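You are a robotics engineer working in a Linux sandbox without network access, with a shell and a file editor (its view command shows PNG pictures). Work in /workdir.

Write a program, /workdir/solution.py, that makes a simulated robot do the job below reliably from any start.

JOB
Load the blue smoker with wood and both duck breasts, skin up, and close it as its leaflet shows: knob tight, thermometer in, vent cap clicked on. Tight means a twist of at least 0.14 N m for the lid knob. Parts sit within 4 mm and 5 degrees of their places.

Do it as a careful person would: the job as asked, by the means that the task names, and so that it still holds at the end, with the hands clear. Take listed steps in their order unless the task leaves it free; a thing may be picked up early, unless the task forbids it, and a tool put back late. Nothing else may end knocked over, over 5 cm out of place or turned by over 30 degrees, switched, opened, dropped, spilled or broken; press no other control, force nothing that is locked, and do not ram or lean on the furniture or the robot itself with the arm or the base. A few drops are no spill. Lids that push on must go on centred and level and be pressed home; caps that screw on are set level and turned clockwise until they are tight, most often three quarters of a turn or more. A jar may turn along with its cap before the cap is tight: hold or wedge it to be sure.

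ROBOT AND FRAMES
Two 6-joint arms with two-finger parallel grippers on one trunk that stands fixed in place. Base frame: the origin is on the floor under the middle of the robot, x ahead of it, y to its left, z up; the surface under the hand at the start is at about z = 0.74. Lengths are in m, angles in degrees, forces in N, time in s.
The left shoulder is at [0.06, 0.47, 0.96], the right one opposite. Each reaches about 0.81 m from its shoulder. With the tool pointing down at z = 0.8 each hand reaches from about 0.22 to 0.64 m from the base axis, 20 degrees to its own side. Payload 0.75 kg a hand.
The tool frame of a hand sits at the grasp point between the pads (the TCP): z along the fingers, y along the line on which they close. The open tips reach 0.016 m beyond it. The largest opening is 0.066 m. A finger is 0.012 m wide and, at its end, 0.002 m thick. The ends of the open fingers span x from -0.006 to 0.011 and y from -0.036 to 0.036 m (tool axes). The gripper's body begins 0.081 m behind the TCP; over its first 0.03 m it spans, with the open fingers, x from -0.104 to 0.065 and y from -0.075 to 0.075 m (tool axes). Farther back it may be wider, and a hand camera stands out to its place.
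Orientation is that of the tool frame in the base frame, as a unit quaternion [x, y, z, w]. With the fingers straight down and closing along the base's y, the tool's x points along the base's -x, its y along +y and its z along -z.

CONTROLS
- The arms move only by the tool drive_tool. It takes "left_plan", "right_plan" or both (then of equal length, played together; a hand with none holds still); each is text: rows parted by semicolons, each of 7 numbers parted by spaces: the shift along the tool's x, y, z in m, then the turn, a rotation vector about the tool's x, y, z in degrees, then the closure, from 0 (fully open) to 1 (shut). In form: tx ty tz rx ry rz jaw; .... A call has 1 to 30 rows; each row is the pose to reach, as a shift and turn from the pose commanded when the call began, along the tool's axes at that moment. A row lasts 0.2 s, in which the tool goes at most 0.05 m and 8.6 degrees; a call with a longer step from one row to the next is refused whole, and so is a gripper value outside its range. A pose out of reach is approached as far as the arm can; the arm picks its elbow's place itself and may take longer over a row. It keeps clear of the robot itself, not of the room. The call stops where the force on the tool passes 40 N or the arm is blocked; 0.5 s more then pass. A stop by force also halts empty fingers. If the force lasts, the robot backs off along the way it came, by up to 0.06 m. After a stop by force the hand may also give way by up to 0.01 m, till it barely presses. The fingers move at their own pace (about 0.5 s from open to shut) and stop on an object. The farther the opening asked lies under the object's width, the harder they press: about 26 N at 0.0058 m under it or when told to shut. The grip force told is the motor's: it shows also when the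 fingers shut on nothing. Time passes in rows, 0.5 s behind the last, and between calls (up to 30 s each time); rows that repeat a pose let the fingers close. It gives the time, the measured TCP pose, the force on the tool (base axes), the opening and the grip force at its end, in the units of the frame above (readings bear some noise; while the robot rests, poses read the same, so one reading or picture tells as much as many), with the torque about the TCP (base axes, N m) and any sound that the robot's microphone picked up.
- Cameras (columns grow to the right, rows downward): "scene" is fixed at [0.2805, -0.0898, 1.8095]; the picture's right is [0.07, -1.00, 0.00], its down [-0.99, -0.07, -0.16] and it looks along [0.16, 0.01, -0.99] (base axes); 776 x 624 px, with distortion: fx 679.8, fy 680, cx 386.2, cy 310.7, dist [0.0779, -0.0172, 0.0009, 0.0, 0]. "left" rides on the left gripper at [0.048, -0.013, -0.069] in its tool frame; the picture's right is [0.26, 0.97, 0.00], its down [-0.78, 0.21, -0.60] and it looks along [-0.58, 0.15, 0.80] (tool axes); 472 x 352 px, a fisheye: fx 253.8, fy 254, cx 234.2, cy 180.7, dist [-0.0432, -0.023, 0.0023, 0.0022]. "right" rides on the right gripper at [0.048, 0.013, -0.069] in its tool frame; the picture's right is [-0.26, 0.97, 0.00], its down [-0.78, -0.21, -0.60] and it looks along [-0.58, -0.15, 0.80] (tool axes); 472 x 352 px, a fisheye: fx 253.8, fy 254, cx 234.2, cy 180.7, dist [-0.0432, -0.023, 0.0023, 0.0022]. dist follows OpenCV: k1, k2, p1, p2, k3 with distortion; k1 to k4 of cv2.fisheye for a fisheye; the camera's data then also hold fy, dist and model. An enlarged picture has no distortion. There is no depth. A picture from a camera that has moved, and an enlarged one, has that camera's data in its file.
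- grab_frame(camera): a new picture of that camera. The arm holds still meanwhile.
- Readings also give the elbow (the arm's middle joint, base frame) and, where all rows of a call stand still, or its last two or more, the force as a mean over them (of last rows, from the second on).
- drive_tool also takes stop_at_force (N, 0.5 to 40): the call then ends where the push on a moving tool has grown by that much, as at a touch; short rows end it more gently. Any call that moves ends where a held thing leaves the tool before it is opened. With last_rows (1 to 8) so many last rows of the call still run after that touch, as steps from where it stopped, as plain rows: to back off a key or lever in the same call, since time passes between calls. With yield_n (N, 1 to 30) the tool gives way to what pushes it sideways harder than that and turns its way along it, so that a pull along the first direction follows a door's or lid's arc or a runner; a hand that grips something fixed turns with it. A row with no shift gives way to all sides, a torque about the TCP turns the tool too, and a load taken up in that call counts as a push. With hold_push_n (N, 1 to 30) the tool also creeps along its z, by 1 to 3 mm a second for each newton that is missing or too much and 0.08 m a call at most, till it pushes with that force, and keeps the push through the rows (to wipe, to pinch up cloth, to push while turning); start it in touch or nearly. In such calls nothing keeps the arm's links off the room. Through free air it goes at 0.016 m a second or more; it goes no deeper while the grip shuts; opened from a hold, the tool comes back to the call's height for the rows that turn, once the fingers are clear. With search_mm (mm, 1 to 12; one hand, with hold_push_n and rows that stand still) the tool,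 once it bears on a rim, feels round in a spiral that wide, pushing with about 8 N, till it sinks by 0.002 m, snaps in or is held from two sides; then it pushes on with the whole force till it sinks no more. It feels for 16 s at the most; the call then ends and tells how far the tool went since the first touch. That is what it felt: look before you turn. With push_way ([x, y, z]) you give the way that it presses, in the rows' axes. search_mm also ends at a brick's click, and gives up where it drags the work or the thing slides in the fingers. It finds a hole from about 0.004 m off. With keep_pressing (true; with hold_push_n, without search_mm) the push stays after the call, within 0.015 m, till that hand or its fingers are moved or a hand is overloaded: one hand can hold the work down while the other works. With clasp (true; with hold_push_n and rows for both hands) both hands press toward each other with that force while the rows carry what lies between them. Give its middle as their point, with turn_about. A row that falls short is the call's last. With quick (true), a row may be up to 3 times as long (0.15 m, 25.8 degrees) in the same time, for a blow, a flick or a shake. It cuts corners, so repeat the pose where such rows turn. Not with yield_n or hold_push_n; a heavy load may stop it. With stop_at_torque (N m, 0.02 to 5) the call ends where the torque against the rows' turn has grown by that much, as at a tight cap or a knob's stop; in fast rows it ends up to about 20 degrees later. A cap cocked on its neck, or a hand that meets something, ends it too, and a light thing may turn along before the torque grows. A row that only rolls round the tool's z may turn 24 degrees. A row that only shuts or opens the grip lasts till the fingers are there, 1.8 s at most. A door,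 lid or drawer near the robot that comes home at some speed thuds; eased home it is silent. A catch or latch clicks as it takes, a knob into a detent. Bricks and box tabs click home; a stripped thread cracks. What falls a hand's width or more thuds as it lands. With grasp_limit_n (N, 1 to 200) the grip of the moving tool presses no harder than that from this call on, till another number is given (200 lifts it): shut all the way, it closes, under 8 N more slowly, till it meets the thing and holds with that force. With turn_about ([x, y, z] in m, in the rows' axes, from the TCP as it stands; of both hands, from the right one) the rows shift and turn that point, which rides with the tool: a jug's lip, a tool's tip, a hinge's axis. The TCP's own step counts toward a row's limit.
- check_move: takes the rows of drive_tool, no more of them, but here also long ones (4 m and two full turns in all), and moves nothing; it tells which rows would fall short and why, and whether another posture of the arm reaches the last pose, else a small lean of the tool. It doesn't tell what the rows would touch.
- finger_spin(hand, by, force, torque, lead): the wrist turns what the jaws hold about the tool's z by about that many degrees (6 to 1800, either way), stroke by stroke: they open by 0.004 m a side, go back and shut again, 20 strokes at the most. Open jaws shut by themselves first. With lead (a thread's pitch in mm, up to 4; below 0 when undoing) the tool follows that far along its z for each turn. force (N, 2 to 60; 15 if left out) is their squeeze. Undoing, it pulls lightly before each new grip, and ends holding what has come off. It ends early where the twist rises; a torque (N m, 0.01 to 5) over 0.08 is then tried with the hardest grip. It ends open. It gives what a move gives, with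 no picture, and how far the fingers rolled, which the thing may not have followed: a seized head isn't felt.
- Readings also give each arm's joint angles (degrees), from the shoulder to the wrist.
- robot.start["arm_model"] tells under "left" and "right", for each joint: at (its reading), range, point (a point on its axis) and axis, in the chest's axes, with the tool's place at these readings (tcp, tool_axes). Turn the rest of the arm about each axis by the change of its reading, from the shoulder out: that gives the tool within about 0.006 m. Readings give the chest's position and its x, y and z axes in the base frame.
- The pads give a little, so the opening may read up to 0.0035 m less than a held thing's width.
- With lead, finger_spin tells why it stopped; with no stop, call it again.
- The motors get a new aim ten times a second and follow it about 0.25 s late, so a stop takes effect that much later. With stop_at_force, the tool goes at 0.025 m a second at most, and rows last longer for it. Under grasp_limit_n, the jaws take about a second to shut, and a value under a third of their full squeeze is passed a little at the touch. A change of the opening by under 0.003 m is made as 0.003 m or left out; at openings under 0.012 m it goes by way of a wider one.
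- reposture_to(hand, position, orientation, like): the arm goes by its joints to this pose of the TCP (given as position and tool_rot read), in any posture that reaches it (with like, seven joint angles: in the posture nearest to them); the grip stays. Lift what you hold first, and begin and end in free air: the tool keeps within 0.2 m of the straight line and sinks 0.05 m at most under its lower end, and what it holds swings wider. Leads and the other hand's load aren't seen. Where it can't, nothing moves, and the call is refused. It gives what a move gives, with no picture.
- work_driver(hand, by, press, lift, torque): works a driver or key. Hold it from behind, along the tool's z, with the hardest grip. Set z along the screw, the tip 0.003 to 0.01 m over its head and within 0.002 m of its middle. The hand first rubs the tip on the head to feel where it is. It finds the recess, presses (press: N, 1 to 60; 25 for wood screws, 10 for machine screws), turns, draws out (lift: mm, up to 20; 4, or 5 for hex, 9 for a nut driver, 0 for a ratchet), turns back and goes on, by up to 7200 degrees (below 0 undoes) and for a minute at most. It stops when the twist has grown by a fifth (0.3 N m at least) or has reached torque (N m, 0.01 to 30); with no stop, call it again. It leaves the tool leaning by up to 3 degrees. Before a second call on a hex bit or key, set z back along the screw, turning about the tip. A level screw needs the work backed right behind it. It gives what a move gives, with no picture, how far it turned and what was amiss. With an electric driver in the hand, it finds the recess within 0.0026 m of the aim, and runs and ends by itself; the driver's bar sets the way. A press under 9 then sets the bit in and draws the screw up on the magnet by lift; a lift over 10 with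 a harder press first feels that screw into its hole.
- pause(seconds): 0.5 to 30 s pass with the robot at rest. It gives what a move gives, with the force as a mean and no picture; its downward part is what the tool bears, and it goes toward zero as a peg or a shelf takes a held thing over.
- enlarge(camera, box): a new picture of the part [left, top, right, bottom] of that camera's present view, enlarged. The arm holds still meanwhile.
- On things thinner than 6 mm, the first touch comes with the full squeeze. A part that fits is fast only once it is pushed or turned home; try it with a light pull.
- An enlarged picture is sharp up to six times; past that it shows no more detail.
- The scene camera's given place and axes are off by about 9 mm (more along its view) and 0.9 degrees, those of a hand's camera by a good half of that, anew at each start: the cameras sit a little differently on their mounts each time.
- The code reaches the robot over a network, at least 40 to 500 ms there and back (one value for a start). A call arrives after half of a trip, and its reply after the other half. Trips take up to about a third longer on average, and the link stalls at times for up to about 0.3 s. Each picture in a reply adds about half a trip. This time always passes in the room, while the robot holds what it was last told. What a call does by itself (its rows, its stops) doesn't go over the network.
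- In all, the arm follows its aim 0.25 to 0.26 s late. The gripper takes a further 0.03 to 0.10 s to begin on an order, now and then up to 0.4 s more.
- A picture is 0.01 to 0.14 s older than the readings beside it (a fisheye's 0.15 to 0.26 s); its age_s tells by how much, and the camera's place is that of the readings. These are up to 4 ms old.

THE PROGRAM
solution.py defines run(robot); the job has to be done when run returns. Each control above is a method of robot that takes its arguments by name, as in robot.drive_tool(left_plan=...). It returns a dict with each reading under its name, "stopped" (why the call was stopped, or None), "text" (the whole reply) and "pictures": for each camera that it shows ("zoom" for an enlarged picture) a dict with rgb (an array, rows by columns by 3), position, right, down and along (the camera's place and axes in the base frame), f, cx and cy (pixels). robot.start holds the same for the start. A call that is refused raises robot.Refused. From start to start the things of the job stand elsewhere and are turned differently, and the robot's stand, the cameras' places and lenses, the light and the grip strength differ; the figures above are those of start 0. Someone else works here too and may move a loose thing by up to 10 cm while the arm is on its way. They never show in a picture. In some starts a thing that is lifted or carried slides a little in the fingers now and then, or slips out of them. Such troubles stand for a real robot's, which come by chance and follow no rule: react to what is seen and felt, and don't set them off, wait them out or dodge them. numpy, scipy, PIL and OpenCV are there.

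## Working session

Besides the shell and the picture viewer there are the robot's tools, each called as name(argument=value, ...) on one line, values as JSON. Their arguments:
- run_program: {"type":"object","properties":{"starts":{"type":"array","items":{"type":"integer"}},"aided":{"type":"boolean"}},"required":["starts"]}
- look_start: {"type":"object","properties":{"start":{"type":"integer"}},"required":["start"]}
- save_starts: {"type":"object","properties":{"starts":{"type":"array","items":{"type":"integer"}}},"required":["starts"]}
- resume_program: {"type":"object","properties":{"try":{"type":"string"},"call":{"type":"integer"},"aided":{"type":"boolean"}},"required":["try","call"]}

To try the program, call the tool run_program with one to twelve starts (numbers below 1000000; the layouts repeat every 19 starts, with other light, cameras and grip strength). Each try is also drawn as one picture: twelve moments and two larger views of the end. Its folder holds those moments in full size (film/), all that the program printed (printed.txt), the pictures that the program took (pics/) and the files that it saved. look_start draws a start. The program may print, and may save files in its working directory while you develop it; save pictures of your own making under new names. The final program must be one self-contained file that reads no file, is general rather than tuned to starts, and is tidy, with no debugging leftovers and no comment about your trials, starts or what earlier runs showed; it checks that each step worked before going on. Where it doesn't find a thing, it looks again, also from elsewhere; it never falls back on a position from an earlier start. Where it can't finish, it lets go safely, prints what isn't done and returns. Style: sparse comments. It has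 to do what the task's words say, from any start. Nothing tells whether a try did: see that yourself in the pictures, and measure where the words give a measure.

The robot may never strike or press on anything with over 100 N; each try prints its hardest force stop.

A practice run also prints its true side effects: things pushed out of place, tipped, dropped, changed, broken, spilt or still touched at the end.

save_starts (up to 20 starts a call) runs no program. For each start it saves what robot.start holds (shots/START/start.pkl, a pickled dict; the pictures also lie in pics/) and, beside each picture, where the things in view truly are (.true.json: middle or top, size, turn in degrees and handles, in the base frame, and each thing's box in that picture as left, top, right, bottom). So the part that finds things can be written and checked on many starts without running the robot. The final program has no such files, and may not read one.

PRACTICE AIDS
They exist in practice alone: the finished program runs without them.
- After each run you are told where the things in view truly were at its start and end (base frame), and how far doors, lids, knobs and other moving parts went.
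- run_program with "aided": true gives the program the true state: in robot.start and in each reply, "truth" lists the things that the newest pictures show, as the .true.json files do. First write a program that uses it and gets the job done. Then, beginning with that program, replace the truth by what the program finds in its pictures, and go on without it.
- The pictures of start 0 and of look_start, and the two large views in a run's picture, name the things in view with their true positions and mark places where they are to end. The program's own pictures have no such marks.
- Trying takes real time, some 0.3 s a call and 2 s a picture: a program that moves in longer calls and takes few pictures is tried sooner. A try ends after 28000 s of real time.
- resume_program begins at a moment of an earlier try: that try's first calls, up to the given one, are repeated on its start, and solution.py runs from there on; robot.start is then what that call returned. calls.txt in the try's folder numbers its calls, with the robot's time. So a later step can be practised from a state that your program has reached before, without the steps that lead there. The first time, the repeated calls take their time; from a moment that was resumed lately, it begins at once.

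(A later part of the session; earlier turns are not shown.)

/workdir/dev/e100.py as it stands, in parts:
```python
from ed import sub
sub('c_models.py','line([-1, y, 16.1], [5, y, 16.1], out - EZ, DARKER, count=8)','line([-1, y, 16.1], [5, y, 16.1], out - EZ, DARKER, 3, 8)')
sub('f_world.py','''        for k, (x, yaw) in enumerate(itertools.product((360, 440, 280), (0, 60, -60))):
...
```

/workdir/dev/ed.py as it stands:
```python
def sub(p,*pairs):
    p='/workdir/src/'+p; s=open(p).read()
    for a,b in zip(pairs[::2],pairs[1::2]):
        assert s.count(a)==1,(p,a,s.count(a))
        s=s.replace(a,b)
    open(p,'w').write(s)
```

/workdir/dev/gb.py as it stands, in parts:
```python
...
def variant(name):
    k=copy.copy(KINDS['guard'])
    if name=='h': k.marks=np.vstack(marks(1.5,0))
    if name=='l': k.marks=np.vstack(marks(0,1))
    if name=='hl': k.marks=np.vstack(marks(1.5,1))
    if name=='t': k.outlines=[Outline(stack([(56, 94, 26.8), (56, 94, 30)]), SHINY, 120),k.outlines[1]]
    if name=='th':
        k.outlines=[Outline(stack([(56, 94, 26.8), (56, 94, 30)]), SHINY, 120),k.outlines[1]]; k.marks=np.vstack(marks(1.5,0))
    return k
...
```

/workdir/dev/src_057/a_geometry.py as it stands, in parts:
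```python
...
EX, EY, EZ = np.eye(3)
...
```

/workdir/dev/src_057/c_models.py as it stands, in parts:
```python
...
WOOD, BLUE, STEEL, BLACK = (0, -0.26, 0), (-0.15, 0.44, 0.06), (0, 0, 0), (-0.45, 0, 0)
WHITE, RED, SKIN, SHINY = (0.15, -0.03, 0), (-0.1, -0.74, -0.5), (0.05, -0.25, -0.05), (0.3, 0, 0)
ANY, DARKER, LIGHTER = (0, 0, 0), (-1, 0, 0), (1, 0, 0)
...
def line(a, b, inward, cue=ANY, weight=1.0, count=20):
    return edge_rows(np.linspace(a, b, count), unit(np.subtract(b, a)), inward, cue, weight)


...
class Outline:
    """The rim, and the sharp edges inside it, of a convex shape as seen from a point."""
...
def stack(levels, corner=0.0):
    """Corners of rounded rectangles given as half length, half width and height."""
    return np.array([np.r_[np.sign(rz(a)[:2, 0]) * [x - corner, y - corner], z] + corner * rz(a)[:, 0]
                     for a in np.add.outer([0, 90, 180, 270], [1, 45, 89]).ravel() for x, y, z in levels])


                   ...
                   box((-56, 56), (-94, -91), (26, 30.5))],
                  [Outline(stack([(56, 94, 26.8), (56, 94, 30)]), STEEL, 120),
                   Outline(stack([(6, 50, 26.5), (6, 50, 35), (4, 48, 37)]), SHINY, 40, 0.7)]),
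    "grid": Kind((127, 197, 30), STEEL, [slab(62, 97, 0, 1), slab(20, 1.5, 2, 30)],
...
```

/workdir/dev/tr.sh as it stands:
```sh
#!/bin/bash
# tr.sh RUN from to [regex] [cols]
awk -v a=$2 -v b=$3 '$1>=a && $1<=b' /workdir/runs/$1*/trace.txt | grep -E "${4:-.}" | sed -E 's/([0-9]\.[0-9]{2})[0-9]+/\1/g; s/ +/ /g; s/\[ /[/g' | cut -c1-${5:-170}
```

View /workdir/dev/v.png

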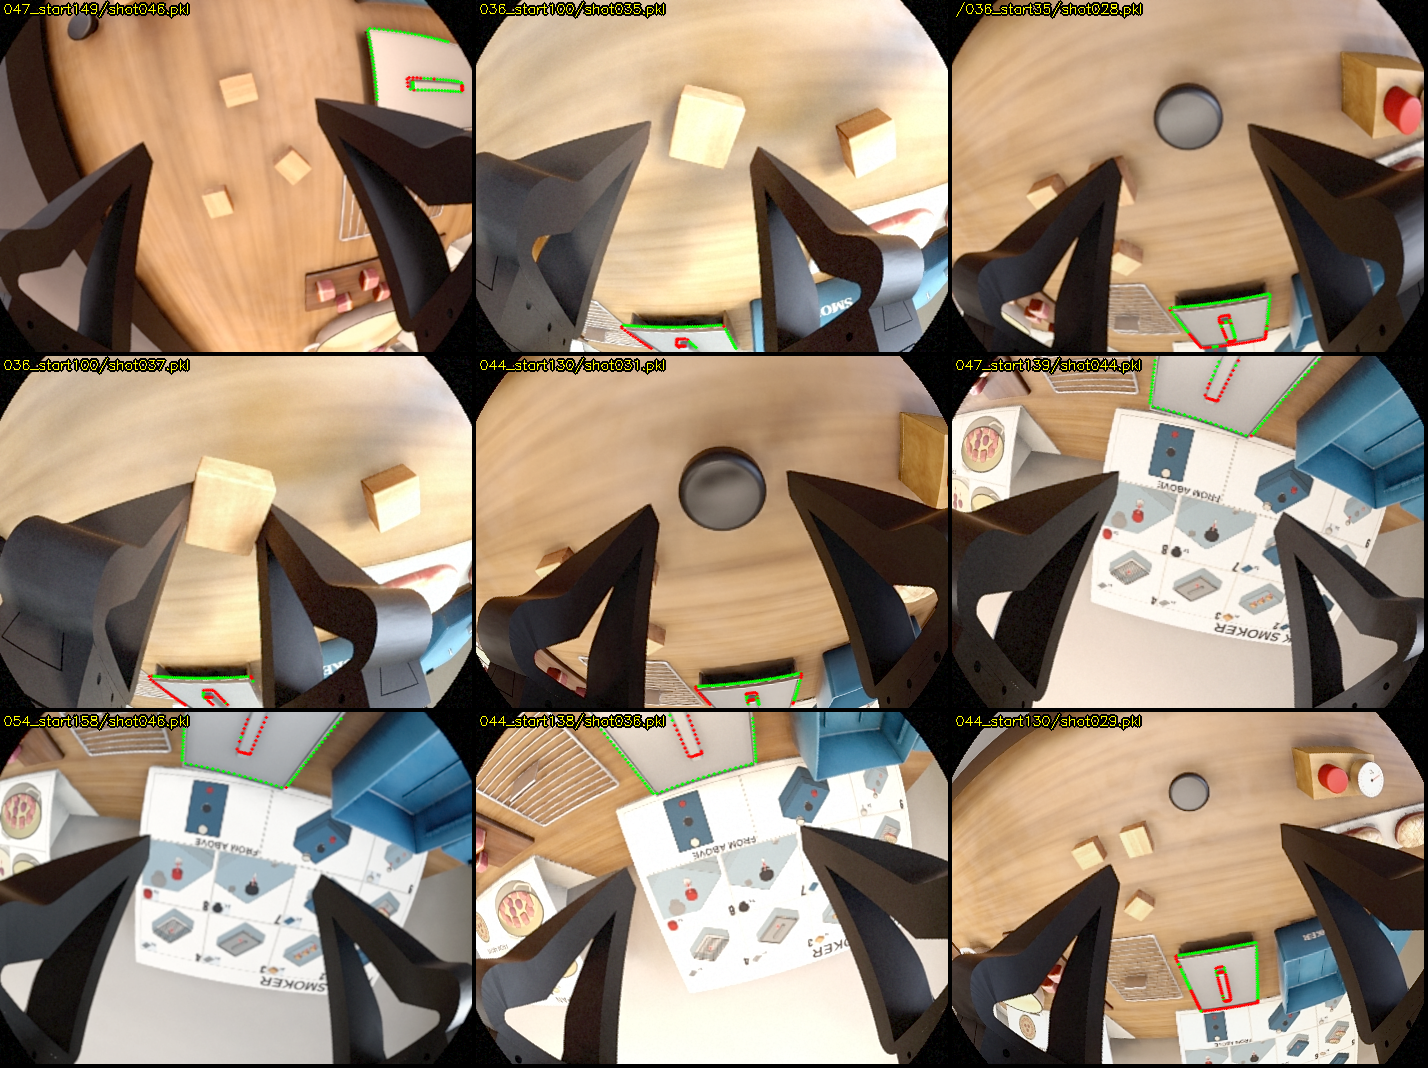

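```bash
cd /workdir/dev; python3 - <<'E'
from ed import sub
sub('c_models.py','''[Outline(stack([(56, 94, 26.8), (56, 94, 30)]), STEEL, 120),
                   Outline(stack([(6, 50, 26.5), (6, 50, 35), (4, 48, 37)]), SHINY, 40, 0.7)]),''','''[Outline(stack([(56, 94, 26.8), (56, 94, 30)]), SHINY, 120),
                   Outline(stack([(6, 50, 26.5), (6, 50, 35), (4, 48, 37)]), SHINY, 40, 0.7)],
                  [line([-4, s * 49.5, 36], [4, s * 49.5, 36], -s * EY, ANY, 1.5, 6) for s in (-1, 1)]),''')
E
cat ed.py; grep -n -A5 '"guard": Kind' ../src/c_models.py; cat main_a.py; cat build.sh; cat rep.sh; df -h /workdir | tail -1
```

```text
def sub(p,*pairs):
    p='/workdir/src/'+p; s=open(p).read()
    for a,b in zip(pairs[::2],pairs[1::2]):
        assert s.count(a)==1,(p,a,s.count(a))
        s=s.replace(a,b)
    open(p,'w').write(s)
119:    "guard": Kind((112, 188, 37), SHINY,
120-                  [slab(55, 93, 0, 26.5), slab(6, 50, 26, 37), box((-56, 56), (91, 94), (26, 30.5)),
121-                   box((-56, 56), (-94, -91), (26, 30.5))],
122-                  [Outline(stack([(56, 94, 26.8), (56, 94, 30)]), SHINY, 120),
123-                   Outline(stack([(6, 50, 26.5), (6, 50, 35), (4, 48, 37)]), SHINY, 40, 0.7)],
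124-                  [line([-4, s * 49.5, 36], [4, s * 49.5, 36], -s * EY, ANY, 1.5, 6) for s in (-1, 1)]),

def run(robot):
    robot=Spy(robot)
    j=_JOB[0]=load_state(Job,robot,*RESUME) if RESUME else Job(robot)
    do_job(j); trace('END real',round(time.time()-_T0),'cpu',round(time.process_time()))
#!/bin/bash
# build.sh [dev main [RUN CALL]]  -> solution.py ; without argument the final file
cd /workdir
if [ -n "$1" ]; then cat src/[a-y]_*.py dev/devpre.py dev/$1 > solution.py; if [ -n "$2" ]; then echo "RESUME=('$2',$3)" >> solution.py; else echo "RESUME=None" >> solution.py; fi; else cat src/[a-z]_*.py | grep -v '# DEV$' > solution.py; fi
python3 -c "import ast;ast.parse(open('/workdir/solution.py').read())" && wc -l solution.py
#!/bin/bash
# rep.sh RUNDIRPREFIX : short report
for d in /workdir/runs/$1*; do echo "== $d"; grep -E "GRASP|REST|INSPECT|!!!|END|STROKE|twist|stopped" $d/trace.txt | sed -E 's/([0-9]\.[0-9])[0-9]+/\1/g; s/ +/ /g' | cut -c1-${2:-110}; done
/dev/vda        252G   46G   36G  57% /
```

```bash
cd /workdir; rm -f runs/03[0-4]*/shot*.pkl; dev/build.sh main_a.py; df -h /workdir | tail -1
```

```text
2438 solution.py
/dev/vda        252G   41G   41G  51% /
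```

run_program(starts=[171,176,177,178,179,180,181,182,183,184,185,186], aided=true)

```text
start 171: the program ran to its end; ended at 1132 s after 773 calls; force stops 0; side effects: none; picture: runs/059_start171/film.png
truly, at the start (base frame, m): smoker pan middle [0.594, -0.033, 0.771], turned -82.0 degrees; cherry wood block middle [0.305, -0.028, 0.748], turned -79.0 degrees; cherry wood block middle [0.445, -0.31, 0.748], turned 103.0 degrees; cherry wood block middle [0.44, -0.25, 0.748], turned 71.0 degrees; drip guard middle [0.597, -0.188, 0.758], turned -90.0 degrees; wire smoker grid middle [0.6, -0.352, 0.755], turned -81.0 degrees; cured duck breast middle [0.428, 0.173, 0.761], turned -94.0 degrees; cured duck breast middle [0.424, 0.029, 0.761], turned -90.0 degrees; smoker lid middle [0.596, 0.158, 0.766], turned -86.0 degrees; lid thermometer middle [0.384, -0.121, 0.772], turned -70.0 degrees; lid knob middle [0.378, -0.308, 0.754], turned 99.0 degrees; vent cap middle [0.397, -0.159, 0.788], turned 110.0 degrees; thermometer stand middle [0.39, -0.138, 0.76], turned -70.0 degrees; narrow meat board middle [0.426, 0.101, 0.744], turned -92.0 degrees; smoked duck chunk middle [0.449, -0.474, 0.762], turned 99.0 degrees; smoked duck chunk middle [0.523, -0.474, 0.762], turned 90.0 degrees
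truly, at the end (base frame, m): smoker pan middle [0.296, -0.125, 0.771], turned -90.0 degrees; smoker lid middle [0.296, -0.124, 0.821], turned -90.0 degrees; lid thermometer middle [0.38, -0.124, 0.835], turned -90.0 degrees; lid knob middle [0.296, -0.124, 0.849], turned 60.0 degrees; vent cap middle [0.226, -0.125, 0.844], turned 89.0 degrees
The smoker is loaded and closed.

start 176: the program ran to its end; ended at 1507 s after 871 calls; force stops 0; side effects: none; picture: runs/059_start176/film.png
truly, at the start (base frame, m): smoker pan middle [0.599, 0.115, 0.771], turned -82.0 degrees; cherry wood block middle [0.339, 0.116, 0.748], turned 110.0 degrees; cherry wood block middle [0.426, -0.236, 0.748], turned 125.0 degrees; cherry wood block middle [0.318, 0.031, 0.748], turned -24.0 degrees; drip guard middle [0.612, -0.048, 0.758], turned -90.0 degrees; wire smoker grid middle [0.592, -0.2, 0.755], turned -91.0 degrees; cured duck breast middle [0.431, 0.302, 0.761], turned -92.0 degrees; cured duck breast middle [0.431, 0.158, 0.761], turned -88.0 degrees; smoker lid middle [0.587, 0.299, 0.766], turned -87.0 degrees; lid thermometer middle [0.421, 0.024, 0.772], turned -77.0 degrees; lid knob middle [0.325, -0.191, 0.754], turned 115.0 degrees; vent cap middle [0.43, -0.014, 0.788], turned 103.0 degrees; narrow meat board middle [0.431, 0.23, 0.744], turned -90.0 degrees; thermometer stand middle [0.425, 0.007, 0.76], turned -77.0 degrees; smoked duck chunk middle [0.449, -0.324, 0.762], turned 99.0 degrees; smoked duck chunk middle [0.523, -0.324, 0.762], turned 90.0 degrees
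truly, at the end (base frame, m): smoker pan middle [0.299, -0.009, 0.771], turned -89.0 degrees; smoker lid middle [0.3, -0.01, 0.821], turned -89.0 degrees; lid thermometer middle [0.382, -0.009, 0.835], turned -90.0 degrees; lid knob middle [0.3, -0.01, 0.849], turned 77.0 degrees; vent cap middle [0.23, -0.011, 0.844], turned 91.0 degrees
The smoker is loaded and closed.

start 177: the program ran to its end; ended at 1464 s after 992 calls; force stops 0; side effects: none; picture: runs/059_start177/film.png
truly, at the start (base frame, m): smoker pan middle [0.589, 0.183, 0.771], turned -97.0 degrees; cherry wood block middle [0.375, -0.054, 0.748], turned 80.0 degrees; cherry wood block middle [0.431, 0.106, 0.748], turned 125.0 degrees; cherry wood block middle [0.367, -0.139, 0.748], turned -65.0 degrees; drip guard middle [0.608, 0.016, 0.758], turned -98.0 degrees; wire smoker grid middle [0.606, -0.142, 0.755], turned -87.0 degrees; cured duck breast middle [0.416, 0.374, 0.761], turned -93.0 degrees; cured duck breast middle [0.414, 0.23, 0.761], turned -89.0 degrees; smoker lid middle [0.592, 0.356, 0.766], turned -87.0 degrees; lid thermometer middle [0.426, 0.038, 0.772], turned -129.0 degrees; lid knob middle [0.344, -0.227, 0.754], turned -109.0 degrees; vent cap middle [0.4, 0.007, 0.788], turned 51.0 degrees; thermometer stand middle [0.414, 0.024, 0.76], turned -129.0 degrees; smoked duck chunk middle [0.449, -0.274, 0.762], turned 99.0 degrees; narrow meat board middle [0.415, 0.302, 0.744], turned -91.0 degrees; smoked duck chunk middle [0.523, -0.274, 0.762], turned 90.0 degrees
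truly, at the end (base frame, m): smoker pan middle [0.297, 0.013, 0.771], turned -90.0 degrees; smoker lid middle [0.298, 0.012, 0.821], turned -90.0 degrees; lid thermometer middle [0.381, 0.011, 0.835], turned -91.0 degrees; lid knob middle [0.298, 0.012, 0.849], turned -75.0 degrees; vent cap middle [0.228, 0.012, 0.844], turned 86.0 degrees
The block is 2.7 mm and 0.3 degrees off its place.
Setback: the right arm stopped: stopped in row 29 (right hand): the held thing left the tool; the commanded pose is now the measured one.
The guard is 4.2 mm and 1.0 degrees off its place.
Setback: the left arm stopped: stopped in row 10 (left hand): the held thing left the tool; the commanded pose is now the measured one.
Not done: put the stand back.

start 178: the program ran to its end; ended at 1441 s after 834 calls; force stops 0; side effects: none; picture: runs/059_start178/film.png
truly, at the start (base frame, m): smoker pan middle [0.596, 0.069, 0.771], turned -81.0 degrees; cherry wood block middle [0.358, -0.097, 0.748], turned 112.0 degrees; cherry wood block middle [0.451, -0.285, 0.748], turned -169.0 degrees; cherry wood block middle [0.365, -0.152, 0.748], turned 63.0 degrees; drip guard middle [0.604, -0.093, 0.758], turned -94.0 degrees; wire smoker grid middle [0.599, -0.249, 0.755], turned -85.0 degrees; cured duck breast middle [0.41, 0.262, 0.761], turned -93.0 degrees; cured duck breast middle [0.406, 0.118, 0.761], turned -89.0 degrees; smoker lid middle [0.597, 0.245, 0.766], turned -90.0 degrees; lid thermometer middle [0.426, -0.021, 0.772], turned -90.0 degrees; lid knob middle [0.298, -0.074, 0.754], turned -139.0 degrees; vent cap middle [0.425, -0.061, 0.788], turned 90.0 degrees; thermometer stand middle [0.426, -0.039, 0.76], turned -90.0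 degrees; narrow meat board middle [0.408, 0.19, 0.744], turned -91.0 degrees; smoked duck chunk middle [0.449, -0.374, 0.762], turned 99.0 degrees; smoked duck chunk middle [0.523, -0.374, 0.762], turned 90.0 degrees
truly, at the end (base frame, m): smoker pan middle [0.297, -0.041, 0.771], turned -89.0 degrees; smoker lid middle [0.298, -0.04, 0.821], turned -89.0 degrees; lid thermometer middle [0.381, -0.039, 0.835], turned -90.0 degrees; lid knob middle [0.298, -0.04, 0.849], turned 77.0 degrees; vent cap middle [0.228, -0.041, 0.844], turned 136.0 degrees
The smoker is loaded and closed.

start 179: the program ran to its end; ended at 1517 s after 854 calls; force stops 0; side effects: none; picture: runs/059_start179/film.png
truly, at the start (base frame, m): smoker pan middle [0.586, -0.045, 0.771], turned -91.0 degrees; cherry wood block middle [0.399, -0.071, 0.748], turned 2.0 degrees; cherry wood block middle [0.344, -0.223, 0.748], turned 157.0 degrees; cherry wood block middle [0.325, -0.124, 0.748], turned 43.0 degrees; drip guard middle [0.593, -0.188, 0.758], turned -90.0 degrees; wire smoker grid middle [0.592, -0.342, 0.755], turned -84.0 degrees; cured duck breast middle [0.416, 0.175, 0.761], turned -93.0 degrees; cured duck breast middle [0.414, 0.031, 0.761], turned -89.0 degrees; smoker lid middle [0.596, 0.12, 0.766], turned -89.0 degrees; lid thermometer middle [0.449, -0.158, 0.772], turned -97.0 degrees; lid knob middle [0.337, -0.286, 0.754], turned -13.0 degrees; vent cap middle [0.444, -0.198, 0.788], turned 83.0 degrees; narrow meat board middle [0.415, 0.103, 0.744], turned -91.0 degrees; thermometer stand middle [0.447, -0.176, 0.76], turned -97.0 degrees; smoked duck chunk middle [0.449, -0.474, 0.762], turned 99.0 degrees
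truly, at the end (base frame, m): smoker pan middle [0.302, -0.122, 0.771], turned -90.0 degrees; smoker lid middle [0.303, -0.122, 0.821], turned -91.0 degrees; lid thermometer middle [0.386, -0.122, 0.835], turned -91.0 degrees; lid knob middle [0.303, -0.122, 0.849], turned -52.0 degrees; vent cap middle [0.233, -0.121, 0.844], turned 84.0 degrees
Setback: the block is not where it was.
The smoker is loaded and closed.

start 180: the program ran to its end; ended at 1360 s after 871 calls; force stops 1, the hardest at 40 N; side effects: none; picture: runs/059_start180/film.png
truly, at the start (base frame, m): smoker pan middle [0.587, 0.174, 0.771], turned -95.0 degrees; cherry wood block middle [0.433, -0.103, 0.748], turned 140.0 degrees; cherry wood block middle [0.326, 0.055, 0.748], turned 137.0 degrees; cherry wood block middle [0.339, -0.156, 0.748], turned -48.0 degrees; drip guard middle [0.582, -0.001, 0.758], turned -90.0 degrees; wire smoker grid middle [0.589, -0.149, 0.755], turned -91.0 degrees; cured duck breast middle [0.401, 0.362, 0.761], turned -106.0 degrees; cured duck breast middle [0.367, 0.222, 0.761], turned -102.0 degrees; smoker lid middle [0.605, 0.365, 0.766], turned -92.0 degrees; lid thermometer middle [0.431, 0.082, 0.772], turned -86.0 degrees; lid knob middle [0.287, -0.075, 0.754], turned -60.0 degrees; vent cap middle [0.434, 0.043, 0.788], turned 94.0 degrees; thermometer stand middle [0.432, 0.064, 0.76], turned -86.0 degrees; narrow meat board middle [0.384, 0.292, 0.744], turned -104.0 degrees; smoked duck chunk middle [0.449, -0.274, 0.762], turned 99.0 degrees; smoked duck chunk middle [0.523, -0.274, 0.762], turned 90.0 degrees
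truly, at the end (base frame, m): smoker pan middle [0.297, -0.003, 0.771], turned -91.0 degrees; smoker lid middle [0.297, -0.004, 0.821], turned -91.0 degrees; lid thermometer middle [0.381, -0.004, 0.835], turned -91.0 degrees; lid knob middle [0.297, -0.004, 0.849], turned 163.0 degrees; vent cap middle [0.227, -0.003, 0.844], turned 90.0 degrees
Setback: the block is not where it was.
The smoker is loaded and closed.

start 181: the program ran to its end; ended at 1828 s after 812 calls; force stops 0; side effects: none; picture: runs/059_start181/film.png
truly, at the start (base frame, m): smoker pan middle [0.593, 0.182, 0.771], turned -91.0 degrees; cherry wood block middle [0.465, -0.001, 0.748], turned 74.0 degrees; cherry wood block middle [0.325, 0.206, 0.748], turned -179.0 degrees; cherry wood block middle [0.452, -0.198, 0.748], turned -40.0 degrees; drip guard middle [0.599, 0.024, 0.758], turned -93.0 degrees; wire smoker grid middle [0.62, -0.139, 0.755], turned -95.0 degrees; cured duck breast middle [0.438, 0.34, 0.761], turned -93.0 degrees; cured duck breast middle [0.435, 0.196, 0.761], turned -89.0 degrees; smoker lid middle [0.603, 0.366, 0.766], turned -92.0 degrees; lid thermometer middle [0.389, 0.066, 0.772], turned -104.0 degrees; lid knob middle [0.373, -0.228, 0.754], turned -172.0 degrees; vent cap middle [0.379, 0.027, 0.788], turned 76.0 degrees; thermometer stand middle [0.384, 0.048, 0.76], turned -104.0 degrees; smoked duck chunk middle [0.449, -0.274, 0.762], turned 99.0 degrees; smoked duck chunk middle [0.523, -0.274, 0.762], turned 90.0 degrees; smoked duck chunk middle [0.486, -0.326, 0.762], turned -81.0 degrees
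truly, at the end (base frame, m): smoker pan middle [0.3, 0.02, 0.771], turned -92.0 degrees; cherry wood block middle [0.245, 0.023, 0.752], turned -92.0 degrees; cherry wood block middle [0.356, 0.018, 0.752], turned -91.0 degrees; cherry wood block middle [0.3, 0.022, 0.752], turned 85.0 degrees; drip guard middle [0.279, -0.091, 0.787], turned -101.0 degrees; wire smoker grid middle [0.62, -0.139, 0.755], turned -95.0 degrees; cured duck breast middle [0.438, 0.34, 0.761], turned -93.0 degrees; cured duck breast middle [0.435, 0.196, 0.761], turned -89.0 degrees; smoker lid middle [0.603, 0.366, 0.766], turned -92.0 degrees; lid thermometer middle [0.267, 0.173, 0.772], turned -90.0 degrees; lid knob middle [0.373, -0.228, 0.754], turned -172.0 degrees; vent cap middle [0.267, 0.133, 0.788], turned 90.0 degrees; thermometer stand middle [0.267, 0.155, 0.76], turned -90.0 degrees
Setback: the right arm stopped: stopped in row 18 (right hand): the held thing left the tool; the commanded pose is now the measured one.
Setback: the guard is nowhere to be seen.
Setback: the fingers closed to 0 mm on the guard.
Setback: the guard is not where it was.
Setback: the guard is not where it was.
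Setback: the fingers closed to 0 mm on the guard.
Setback: the guard is not where it was.
Not done: put in the guard, put in the grid, put in the duck, put in the duck, put in the lid, put in the knob, put in the cap, put in the thermometer, tighten the knob, click the cap on, put the stand back.

start 182: the program ran to its end; ended at 1244 s after 829 calls; force stops 0; side effects: none; picture: runs/059_start182/film.png
truly, at the start (base frame, m): smoker pan middle [0.596, 0.059, 0.771], turned -92.0 degrees; cherry wood block middle [0.312, 0.049, 0.748], turned -174.0 degrees; cherry wood block middle [0.28, 0.0, 0.748], turned -4.0 degrees; cherry wood block middle [0.35, -0.242, 0.748], turned 172.0 degrees; drip guard middle [0.576, -0.1, 0.758], turned -99.0 degrees; wire smoker grid middle [0.549, -0.265, 0.755], turned -90.0 degrees; cured duck breast middle [0.419, 0.246, 0.761], turned -95.0 degrees; cured duck breast middle [0.411, 0.102, 0.761], turned -91.0 degrees; smoker lid middle [0.595, 0.245, 0.766], turned -77.0 degrees; lid thermometer middle [0.427, -0.014, 0.772], turned -92.0 degrees; lid knob middle [0.296, -0.327, 0.754], turned 75.0 degrees; vent cap middle [0.426, -0.054, 0.788], turned 88.0 degrees; thermometer stand middle [0.427, -0.032, 0.76], turned -92.0 degrees; narrow meat board middle [0.415, 0.174, 0.744], turned -93.0 degrees
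truly, at the end (base frame, m): smoker pan middle [0.296, -0.055, 0.771], turned -90.0 degrees; smoker lid middle [0.297, -0.054, 0.821], turned -90.0 degrees; lid thermometer middle [0.38, -0.053, 0.835], turned -90.0 degrees; lid knob middle [0.297, -0.054, 0.849], turned -26.0 degrees; vent cap middle [0.227, -0.054, 0.844], turned 134.0 degrees
The smoker is loaded and closed.

start 183: the program ran to its end; ended at 1190 s after 783 calls; force stops 1, the hardest at 40 N; side effects: none; picture: runs/059_start183/film.png
truly, at the start (base frame, m): smoker pan middle [0.605, 0.167, 0.771], turned -89.0 degrees; cherry wood block middle [0.369, -0.054, 0.748], turned 169.0 degrees; cherry wood block middle [0.405, -0.194, 0.748], turned -90.0 degrees; cherry wood block middle [0.34, -0.269, 0.748], turned 113.0 degrees; drip guard middle [0.604, 0.016, 0.758], turned -91.0 degrees; wire smoker grid middle [0.615, -0.156, 0.755], turned -95.0 degrees; cured duck breast middle [0.382, 0.371, 0.761], turned -84.0 degrees; cured duck breast middle [0.403, 0.228, 0.761], turned -80.0 degrees; smoker lid middle [0.594, 0.33, 0.766], turned -84.0 degrees; lid thermometer middle [0.457, 0.04, 0.772], turned -93.0 degrees; lid knob middle [0.275, 0.119, 0.754], turned 153.0 degrees; vent cap middle [0.455, 0.0, 0.788], turned 87.0 degrees; thermometer stand middle [0.456, 0.022, 0.76], turned -93.0 degrees; narrow meat board middle [0.392, 0.3, 0.744], turned -82.0 degrees; smoked duck chunk middle [0.449, -0.274, 0.762], turned 99.0 degrees; smoked duck chunk middle [0.523, -0.274, 0.762], turned 90.0 degrees
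truly, at the end (base frame, m): smoker pan middle [0.294, -0.004, 0.771], turned -89.0 degrees; smoker lid middle [0.294, -0.004, 0.821], turned -89.0 degrees; lid thermometer middle [0.377, -0.003, 0.835], turned -91.0 degrees; lid knob middle [0.294, -0.004, 0.849], turned 73.0 degrees; vent cap middle [0.224, -0.005, 0.844], turned 90.0 degrees
The smoker is loaded and closed.

start 184: the program ran to its end; ended at 1411 s after 786 calls; force stops 0; side effects: none; picture: runs/059_start184/film.png
truly, at the start (base frame, m): smoker pan middle [0.604, 0.157, 0.771], turned -87.0 degrees; cherry wood block middle [0.426, -0.151, 0.748], turned 155.0 degrees; cherry wood block middle [0.356, -0.145, 0.748], turned -119.0 degrees; cherry wood block middle [0.29, -0.219, 0.748], turned 53.0 degrees; drip guard middle [0.589, 0.013, 0.758], turned -91.0 degrees; wire smoker grid middle [0.618, -0.151, 0.755], turned -90.0 degrees; cured duck breast middle [0.382, 0.341, 0.761], turned -92.0 degrees; cured duck breast middle [0.382, 0.197, 0.761], turned -88.0 degrees; smoker lid middle [0.594, 0.329, 0.766], turned -98.0 degrees; lid thermometer middle [0.406, 0.074, 0.772], turned -60.0 degrees; lid knob middle [0.352, -0.046, 0.754], turned -124.0 degrees; vent cap middle [0.426, 0.039, 0.788], turned 120.0 degrees; thermometer stand middle [0.415, 0.059, 0.76], turned -60.0 degrees; narrow meat board middle [0.382, 0.269, 0.744], turned -90.0 degrees; smoked duck chunk middle [0.449, -0.274, 0.762], turned 99.0 degrees; smoked duck chunk middle [0.523, -0.274, 0.762], turned 90.0 degrees
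truly, at the end (base frame, m): smoker pan middle [0.301, -0.004, 0.771], turned -90.0 degrees; smoker lid middle [0.301, -0.004, 0.821], turned -90.0 degrees; lid thermometer middle [0.385, -0.005, 0.835], turned -90.0 degrees; lid knob middle [0.301, -0.004, 0.849], turned 146.0 degrees; vent cap middle [0.231, -0.004, 0.844], turned 91.0 degrees
Setback: the block is not where it was.
The smoker is loaded and closed.

start 185: the program ran to its end; ended at 1290 s after 830 calls; force stops 0; side effects: none; picture: runs/059_start185/film.png
truly, at the start (base frame, m): smoker pan middle [0.603, 0.168, 0.771], turned -93.0 degrees; cherry wood block middle [0.355, -0.147, 0.748], turned 88.0 degrees; cherry wood block middle [0.433, -0.037, 0.748], turned -65.0 degrees; cherry wood block middle [0.329, -0.257, 0.748], turned -77.0 degrees; drip guard middle [0.585, 0.006, 0.758], turned -95.0 degrees; wire smoker grid middle [0.57, -0.152, 0.755], turned -86.0 degrees; cured duck breast middle [0.399, 0.337, 0.761], turned -106.0 degrees; cured duck breast middle [0.365, 0.197, 0.761], turned -102.0 degrees; smoker lid middle [0.587, 0.355, 0.766], turned -92.0 degrees; lid thermometer middle [0.39, 0.077, 0.772], turned -61.0 degrees; lid knob middle [0.276, -0.031, 0.754], turned 84.0 degrees; vent cap middle [0.409, 0.042, 0.788], turned 119.0 degrees; narrow meat board middle [0.382, 0.267, 0.744], turned -104.0 degrees; thermometer stand middle [0.399, 0.062, 0.76], turned -61.0 degrees; smoked duck chunk middle [0.449, -0.274, 0.762], turned 99.0 degrees; smoked duck chunk middle [0.523, -0.274, 0.762], turned 90.0 degrees
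truly, at the end (base frame, m): smoker pan middle [0.299, 0.001, 0.771], turned -89.0 degrees; smoker lid middle [0.3, 0.001, 0.821], turned -89.0 degrees; lid thermometer middle [0.384, 0.002, 0.835], turned -89.0 degrees; lid knob middle [0.3, 0.001, 0.849], turned -5.0 degrees; vent cap middle [0.23, 0.0, 0.844], turned 91.0 degrees
The smoker is loaded and closed.

start 186: the program ran to its end; ended at 1451 s after 834 calls; force stops 0; side effects: none; picture: runs/059_start186/film.png
truly, at the start (base frame, m): smoker pan middle [0.599, 0.066, 0.771], turned -82.0 degrees; cherry wood block middle [0.312, -0.303, 0.748], turned 30.0 degrees; cherry wood block middle [0.396, -0.091, 0.748], turned -89.0 degrees; cherry wood block middle [0.353, -0.224, 0.748], turned 93.0 degrees; drip guard middle [0.615, -0.094, 0.758], turned -89.0 degrees; wire smoker grid middle [0.607, -0.253, 0.755], turned -90.0 degrees; cured duck breast middle [0.376, 0.236, 0.761], turned -83.0 degrees; cured duck breast middle [0.398, 0.094, 0.761], turned -79.0 degrees; smoker lid middle [0.597, 0.255, 0.766], turned -89.0 degrees; lid thermometer middle [0.466, -0.065, 0.772], turned -107.0 degrees; lid knob middle [0.368, -0.162, 0.754], turned -32.0 degrees; vent cap middle [0.455, -0.104, 0.788], turned 73.0 degrees; narrow meat board middle [0.387, 0.165, 0.744], turned -81.0 degrees; thermometer stand middle [0.461, -0.082, 0.76], turned -107.0 degrees; smoked duck chunk middle [0.449, -0.374, 0.762], turned 99.0 degrees; smoked duck chunk middle [0.523, -0.374, 0.762], turned 90.0 degrees
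truly, at the end (base frame, m): smoker pan middle [0.298, -0.063, 0.771], turned -90.0 degrees; smoker lid middle [0.298, -0.062, 0.821], turned -90.0 degrees; lid thermometer middle [0.381, -0.061, 0.835], turned -90.0 degrees; lid knob middle [0.298, -0.062, 0.849], turned -170.0 degrees; vent cap middle [0.228, -0.063, 0.844], turned 136.0 degrees
Setback: the block is not where it was.
The smoker is loaded and closed.
```

```bash
cd /workdir/dev; python3 fin.py 059; ./tr.sh 059_start181 0 2000 "GRASP|!!!|STATE|FIND guard|MERIT guard|  as " 200 | tail -90
```

```text
059_start171 bl 2.0/1 bl 1.0/1 bl 0.2/1 gu 1.0/1 gr 1.5/1 du 1.8/1 du 1.3/1 kn 0.0/0 ca 1.1/0 th 0.9/0 stand 33/20 tw [0.4]
059_start176 bl 0.2/1 bl 1.0/2 bl 1.4/1 gu 1.0/0 gr 2.1/0 du 0.7/1 du 1.9/0 kn 0.0/0 ca 0.5/0 th 1.4/1 stand 8/5 tw [0.31]
059_start177 bl 2.0/0 bl 1.4/3 bl 0.2/0 gu 1.4/0 gr 1.1/0 du 1.2/0 du 0.8/0 kn 0.0/0 ca 0.5/0 th 1.2/1 stand 13/-32 tw [0.44]
059_start178 bl 0.2/1 bl 2.0/0 bl 1.0/0 gu 1.4/0 gr 1.1/0 du 1.7/0 du 0.7/0 kn 0.0/0 ca 1.1/0 th 0.7/1 stand 11/4 tw [0.34]
059_start179 bl 1.4/0 bl 1.0/1 bl 1.0/1 gu 1.4/0 gr 1.1/0 du 1.5/0 du 0.6/1 kn 0.0/0 ca 0.5/0 th 1.5/0 stand 30/-6 tw [0.32]
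059_start180 bl 0.2/0 bl 1.0/1 bl 1.0/0 gu 1.4/1 gr 1.1/0 du 0.7/1 du 1.0/1 kn 0.0/0 ca 1.3/0 th 1.7/0 stand 39/4 tw [0.32]
059_start181 bl 0.2/1 bl 2.0/3 bl 1.4/0 stand 159/-14 tw []
059_start182 bl 0.2/0 bl 1.0/0 bl 3.2/1 gu 2.0/0 gr 2.3/0 du 1.1/1 du 1.0/0 kn 0.0/0 ca 0.5/0 th 1.2/0 stand 16/2 tw [0.31]
059_start183 bl 1.0/1 bl 1.0/0 bl 2.2/0 gu 1.0/0 gr 1.5/0 du 1.0/1 du 0.7/0 kn 0.0/0 ca 0.5/0 th 0.7/2 stand 12/-4 tw [0.3]
059_start184 bl 1.4/1 bl 1.0/0 bl 1.4/1 gu 1.0/0 gr 1.1/0 du 0.8/1 du 1.5/1 kn 0.0/0 ca 0.5/0 th 1.3/0 stand 17/18 tw [0.36]
059_start185 bl 1.0/0 bl 0.2/1 bl 1.0/1 gu 1.4/0 gr 2.1/0 du 1.1/0 du 1.5/0 kn 0.0/0 ca 0.5/0 th 1.0/0 stand 38/14 tw [0.33]
059_start186 bl 2.0/0 bl 1.4/1 bl 1.0/1 gu 2.0/0 gr 2.1/0 du 2.1/0 du 1.2/0 kn 0.0/0 ca 0.5/0 th 1.2/0 stand 16/-16 tw [0.33]
783 as 0 [244. -40. 740.] None False 0.31 -> [246.2 -41.4 739.9] 3
783 as 20 [242.7 -45.9 811.8] None False -0.04 -> [242.7 -45.9 811.8] 20
783 as 0 [512. -484. 740.] None True 0.0 -> [512. -484. 740.] 0
783 as 23 [295.7 32.9 765.4] None False -0.04 -> [295.7 32.9 765.4] 23
783 as 23 [295. 10.9 765.4] None False -0.04 -> [295. 10.9 765.4] 23
783 as 0 [286.5 28.8 743.6] None False 0.31 -> [286.5 29. 743.7] 2
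783 as 0 [288. 34. 740.] None False 0.31 -> [288. 34.1 740. ] 2
783 as 0 [285.1 24.2 802.5] None False -0.04 -> [285.1 24.2 802.5] 0
783 as 0 [460. -552. 740.] None True 0.0 -> [460. -552. 740.] 0
783 MERIT guard 0 0.33
787 FIND guard area [(0.25, array([336., -60.]), 0)]
787 as 0 [335.2 -64.9 740. ] None False 0.59 -> [327.1 -62.8 739.9] 5
787 as 0 [335.2 -64.9 740. ] None False 0.59 -> [327.1 -62.8 739.9] 5
787 as 26 [334.3 -70.4 791.1] None False 0.52 -> [324. -67.7 791.2] 24
787 FIND guard area [(0.24, array([336., -60.]), 0), (0.18, array([698., -538.]), 0), (0.16, array([716., -456.]), 0), (0.16, array([514., -474.]), 0)]
787 as 0 [336. -60. 740.] None False 0.59 -> [327.3 -59.5 739.9] 4
787 as 0 [336. -60. 740.] None False 0.59 -> [327.3 -59.5 739.9] 4
787 as 27 [335.1 -65.6 792.9] None False 0.51 -> [322.7 -64.6 792.5] 28
787 as 0 [698. -538. 740.] None True 0.0 -> [698. -538. 740.] 0
787 as 0 [716. -456. 740.] None True 0.0 -> [716. -456. 740.] 0
787 as 0 [514. -474. 740.] None True 0.0 -> [514. -474. 740.] 0
787 MERIT guard 0.17 0.33
791 FIND guard area []
791 FIND guard area [(0.2, array([706., -532.]), 0), (0.19, array([502., -524.]), 0), (0.19, array([716., -456.]), 0), (0.16, array([648., -462.]), 0)]
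791 as 0 [706. -532. 740.] None True 0.0 -> [706. -532. 740.] 0
791 as 0 [502. -524. 740.] None True 0.0 -> [502. -524. 740.] 0
791 as 0 [716. -456. 740.] None True 0.0 -> [716. -456. 740.] 0
791 as 0 [648. -462. 740.] None True 0.0 -> [648. -462. 740.] 0
791 MERIT guard 0 0.33
792 FIND guard area [(0.31, array([246., 2.]), 0), (0.25, array([336., -8.]), 0), (0.2, array([224., -64.]), 0), (0.19, array([214., 96.]), 0)]
793 as 0 [246.2 2.2 743.8] None False -0.04 -> [246.2 2.2 743.8] 0
793 as 0 [246.1 2.1 740. ] None False -0.04 -> [246.1 2.1 740. ] 0
793 as 0 [246.3 2.3 802.8] None False -0.04 -> [246.3 2.3 802.8] 0
794 as 0 [335.5 -7.7 743.4] None False -0.04 -> [335.5 -7.7 743.4] 0
794 as 0 [335.7 -7.8 740. ] None False -0.04 -> [335.7 -7.8 740. ] 0
794 as 0 [335.4 -7.6 802.4] None False -0.04 -> [335.4 -7.6 802.4] 0
795 as 0 [224.2 -63.6 740. ] None False -0.04 -> [224.2 -63.6 740. ] 0
795 as 0 [224.2 -63.6 740. ] None False -0.04 -> [224.2 -63.6 740. ] 0
795 as 15 [224.5 -63.1 823.7] None False -0.04 -> [224.5 -63.1 823.7] 15
796 as 0 [214.3 95.7 740. ] None False -0.04 -> [214.3 95.7 740. ] 0
796 as 0 [214.3 95.7 740. ] None False -0.04 -> [214.3 95.7 740. ] 0
796 as 16 [214.6 95.4 825.4] None False -0.04 -> [214.6 95.4 825.4] 16
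796 FIND guard area [(0.31, array([246., 2.]), 0), (0.26, array([442., 356.]), 0), (0.26, array([336., -8.]), 0), (0.21, array([206., -58.]), 0)]
797 as 0 [246.1 2.1 743.8] None False -0.04 -> [246.1 2.1 743.8] 0
797 as 0 [246. 2. 740.] None False -0.04 -> [246. 2. 740.] 0
797 as 0 [246.2 2.2 802.8] None False -0.04 -> [246.2 2.2 802.8] 0
798 as 0 [436.7 345.6 772.9] None False 0.38 -> [447.7 342. 771.9] 10
798 as 0 [442. 356. 740.] None False -0.04 -> [449.2 355.7 741.2] 15
798 as 0 [438.6 349.2 772.9] None False 0.38 -> [447.7 342.2 771.4] 10
799 as 0 [335.8 -7.9 743.4] None False -0.04 -> [335.8 -7.9 743.4] 0
799 as 0 [336. -8. 740.] None False -0.04 -> [336. -8. 740.] 0
799 as 0 [335.6 -7.8 802.4] None False -0.04 -> [335.6 -7.8 802.4] 0
800 as 0 [206. -58. 740.] None False -0.04 -> [206. -58. 740.] 0
800 as 0 [206. -58. 740.] None False -0.04 -> [206. -58. 740.] 0
800 as 17 [206.3 -57.6 827.4] None False -0.04 -> [206.3 -57.6 827.4] 17
800 MERIT guard 0 0.33
803 FIND guard area [(0.49, array([284., 22.]), 0), (0.29, array([368., -8.]), 0), (0.27, array([240., -38.]), 0), (0.23, array([208., 42.]), 0)]
803 as 23 [295.7 32.9 765.4] None False 0.37 -> [292.5 27.4 767.5] 19
803 as 23 [295. 10.9 765.4] None False -0.04 -> [295. 10.9 765.4] 23
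803 as 0 [280.8 21.7 743.6] None False 0.59 -> [274.3 22.5 745.5] 5
803 as 0 [282.2 21.8 740. ] None False 0.57 -> [275.3 23. 743.7] 6
803 as 14 [279.5 21.5 781.5] None False 0.5 -> [270. 24.4 777.9] 17
803 as 0 [362.7 -7.5 743.3] None False 0.4 -> [373.2 -5.7 745.2] 10
803 as 0 [365. -7.7 740. ] None False 0.37 -> [375.8 -1.4 742.1] 10
803 as 0 [360.5 -7.3 802.3] None False -0.04 -> [360.5 -7.3 802.3] 0
803 as 0 [237.9 -36.7 744. ] None False -0.04 -> [237.9 -36.7 744. ] 0
803 as 0 [238.9 -37.3 740. ] None False -0.04 -> [238.9 -37.3 740. ] 0
803 as 23 [237.1 -36.2 817.5] None False -0.04 -> [237.1 -36.2 817.5] 23
803 as 0 [206.8 41.1 743.8] None False -0.04 -> [206.8 41.1 743.8] 0
803 as 0 [207.3 41.5 740. ] None False -0.04 -> [207.3 41.5 740. ] 0
803 as 26 [206.3 40.8 823.1] None False -0.04 -> [206.3 40.8 823.1] 26
803 FIND guard area [(0.48, array([282., 20.]), 0), (0.3, array([364., -14.]), 0), (0.26, array([234., -36.]), 0), (0.24, array([204., 34.]), 0)]
803 as 23 [295.7 32.9 765.4] None False 0.37 -> [292.5 27.4 767.5] 19
803 as 23 [295. 10.9 765.4] None False -0.04 -> [295. 10.9 765.4] 23
803 as 0 [280.6 19.9 743.6] None False 0.59 -> [274.3 22.5 745.7] 5
803 as 0 [282. 20. 740.] None False 0.59 -> [275.2 22.9 744. ] 5
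803 as 14 [279.3 19.8 781.5] None False 0.47 -> [269.9 24.5 777.1] 17
803 as 0 [361.7 -13.7 743.3] None False -0.04 -> [361.7 -13.7 743.3] 0
803 as 0 [364. -14. 740.] None False 0.39 -> [373.4 -19.3 744.4] 10
803 as 0 [359.5 -13.5 802.3] None False -0.04 -> [359.5 -13.5 802.3] 0
803 as 0 [233.1 -35.4 744. ] None False -0.04 -> [233.1 -35.4 744. ] 0
803 as 0 [234. -36. 740.] None False -0.04 -> [234. -36. 740.] 0
803 as 17 [232.3 -34.9 819.2] None False 0.39 -> [224. -32.3 820.3] 9
803 as 0 [203.5 33.7 743.9] None False -0.04 -> [203.5 33.7 743.9] 0
803 as 0 [204. 34. 740.] None False -0.04 -> [204. 34. 740.] 0
803 as 22 [203.1 33.4 826.4] None False -0.04 -> [203.1 33.4 826.4] 22
803 MERIT guard 0.29 0.2
805 STATE [('guard', 'pan', 0, 3.3)]
805 GRASP guard left (-90, 5, 10) [274.3 22.5 745.5]
810 !!! the guard is not where it was 
```

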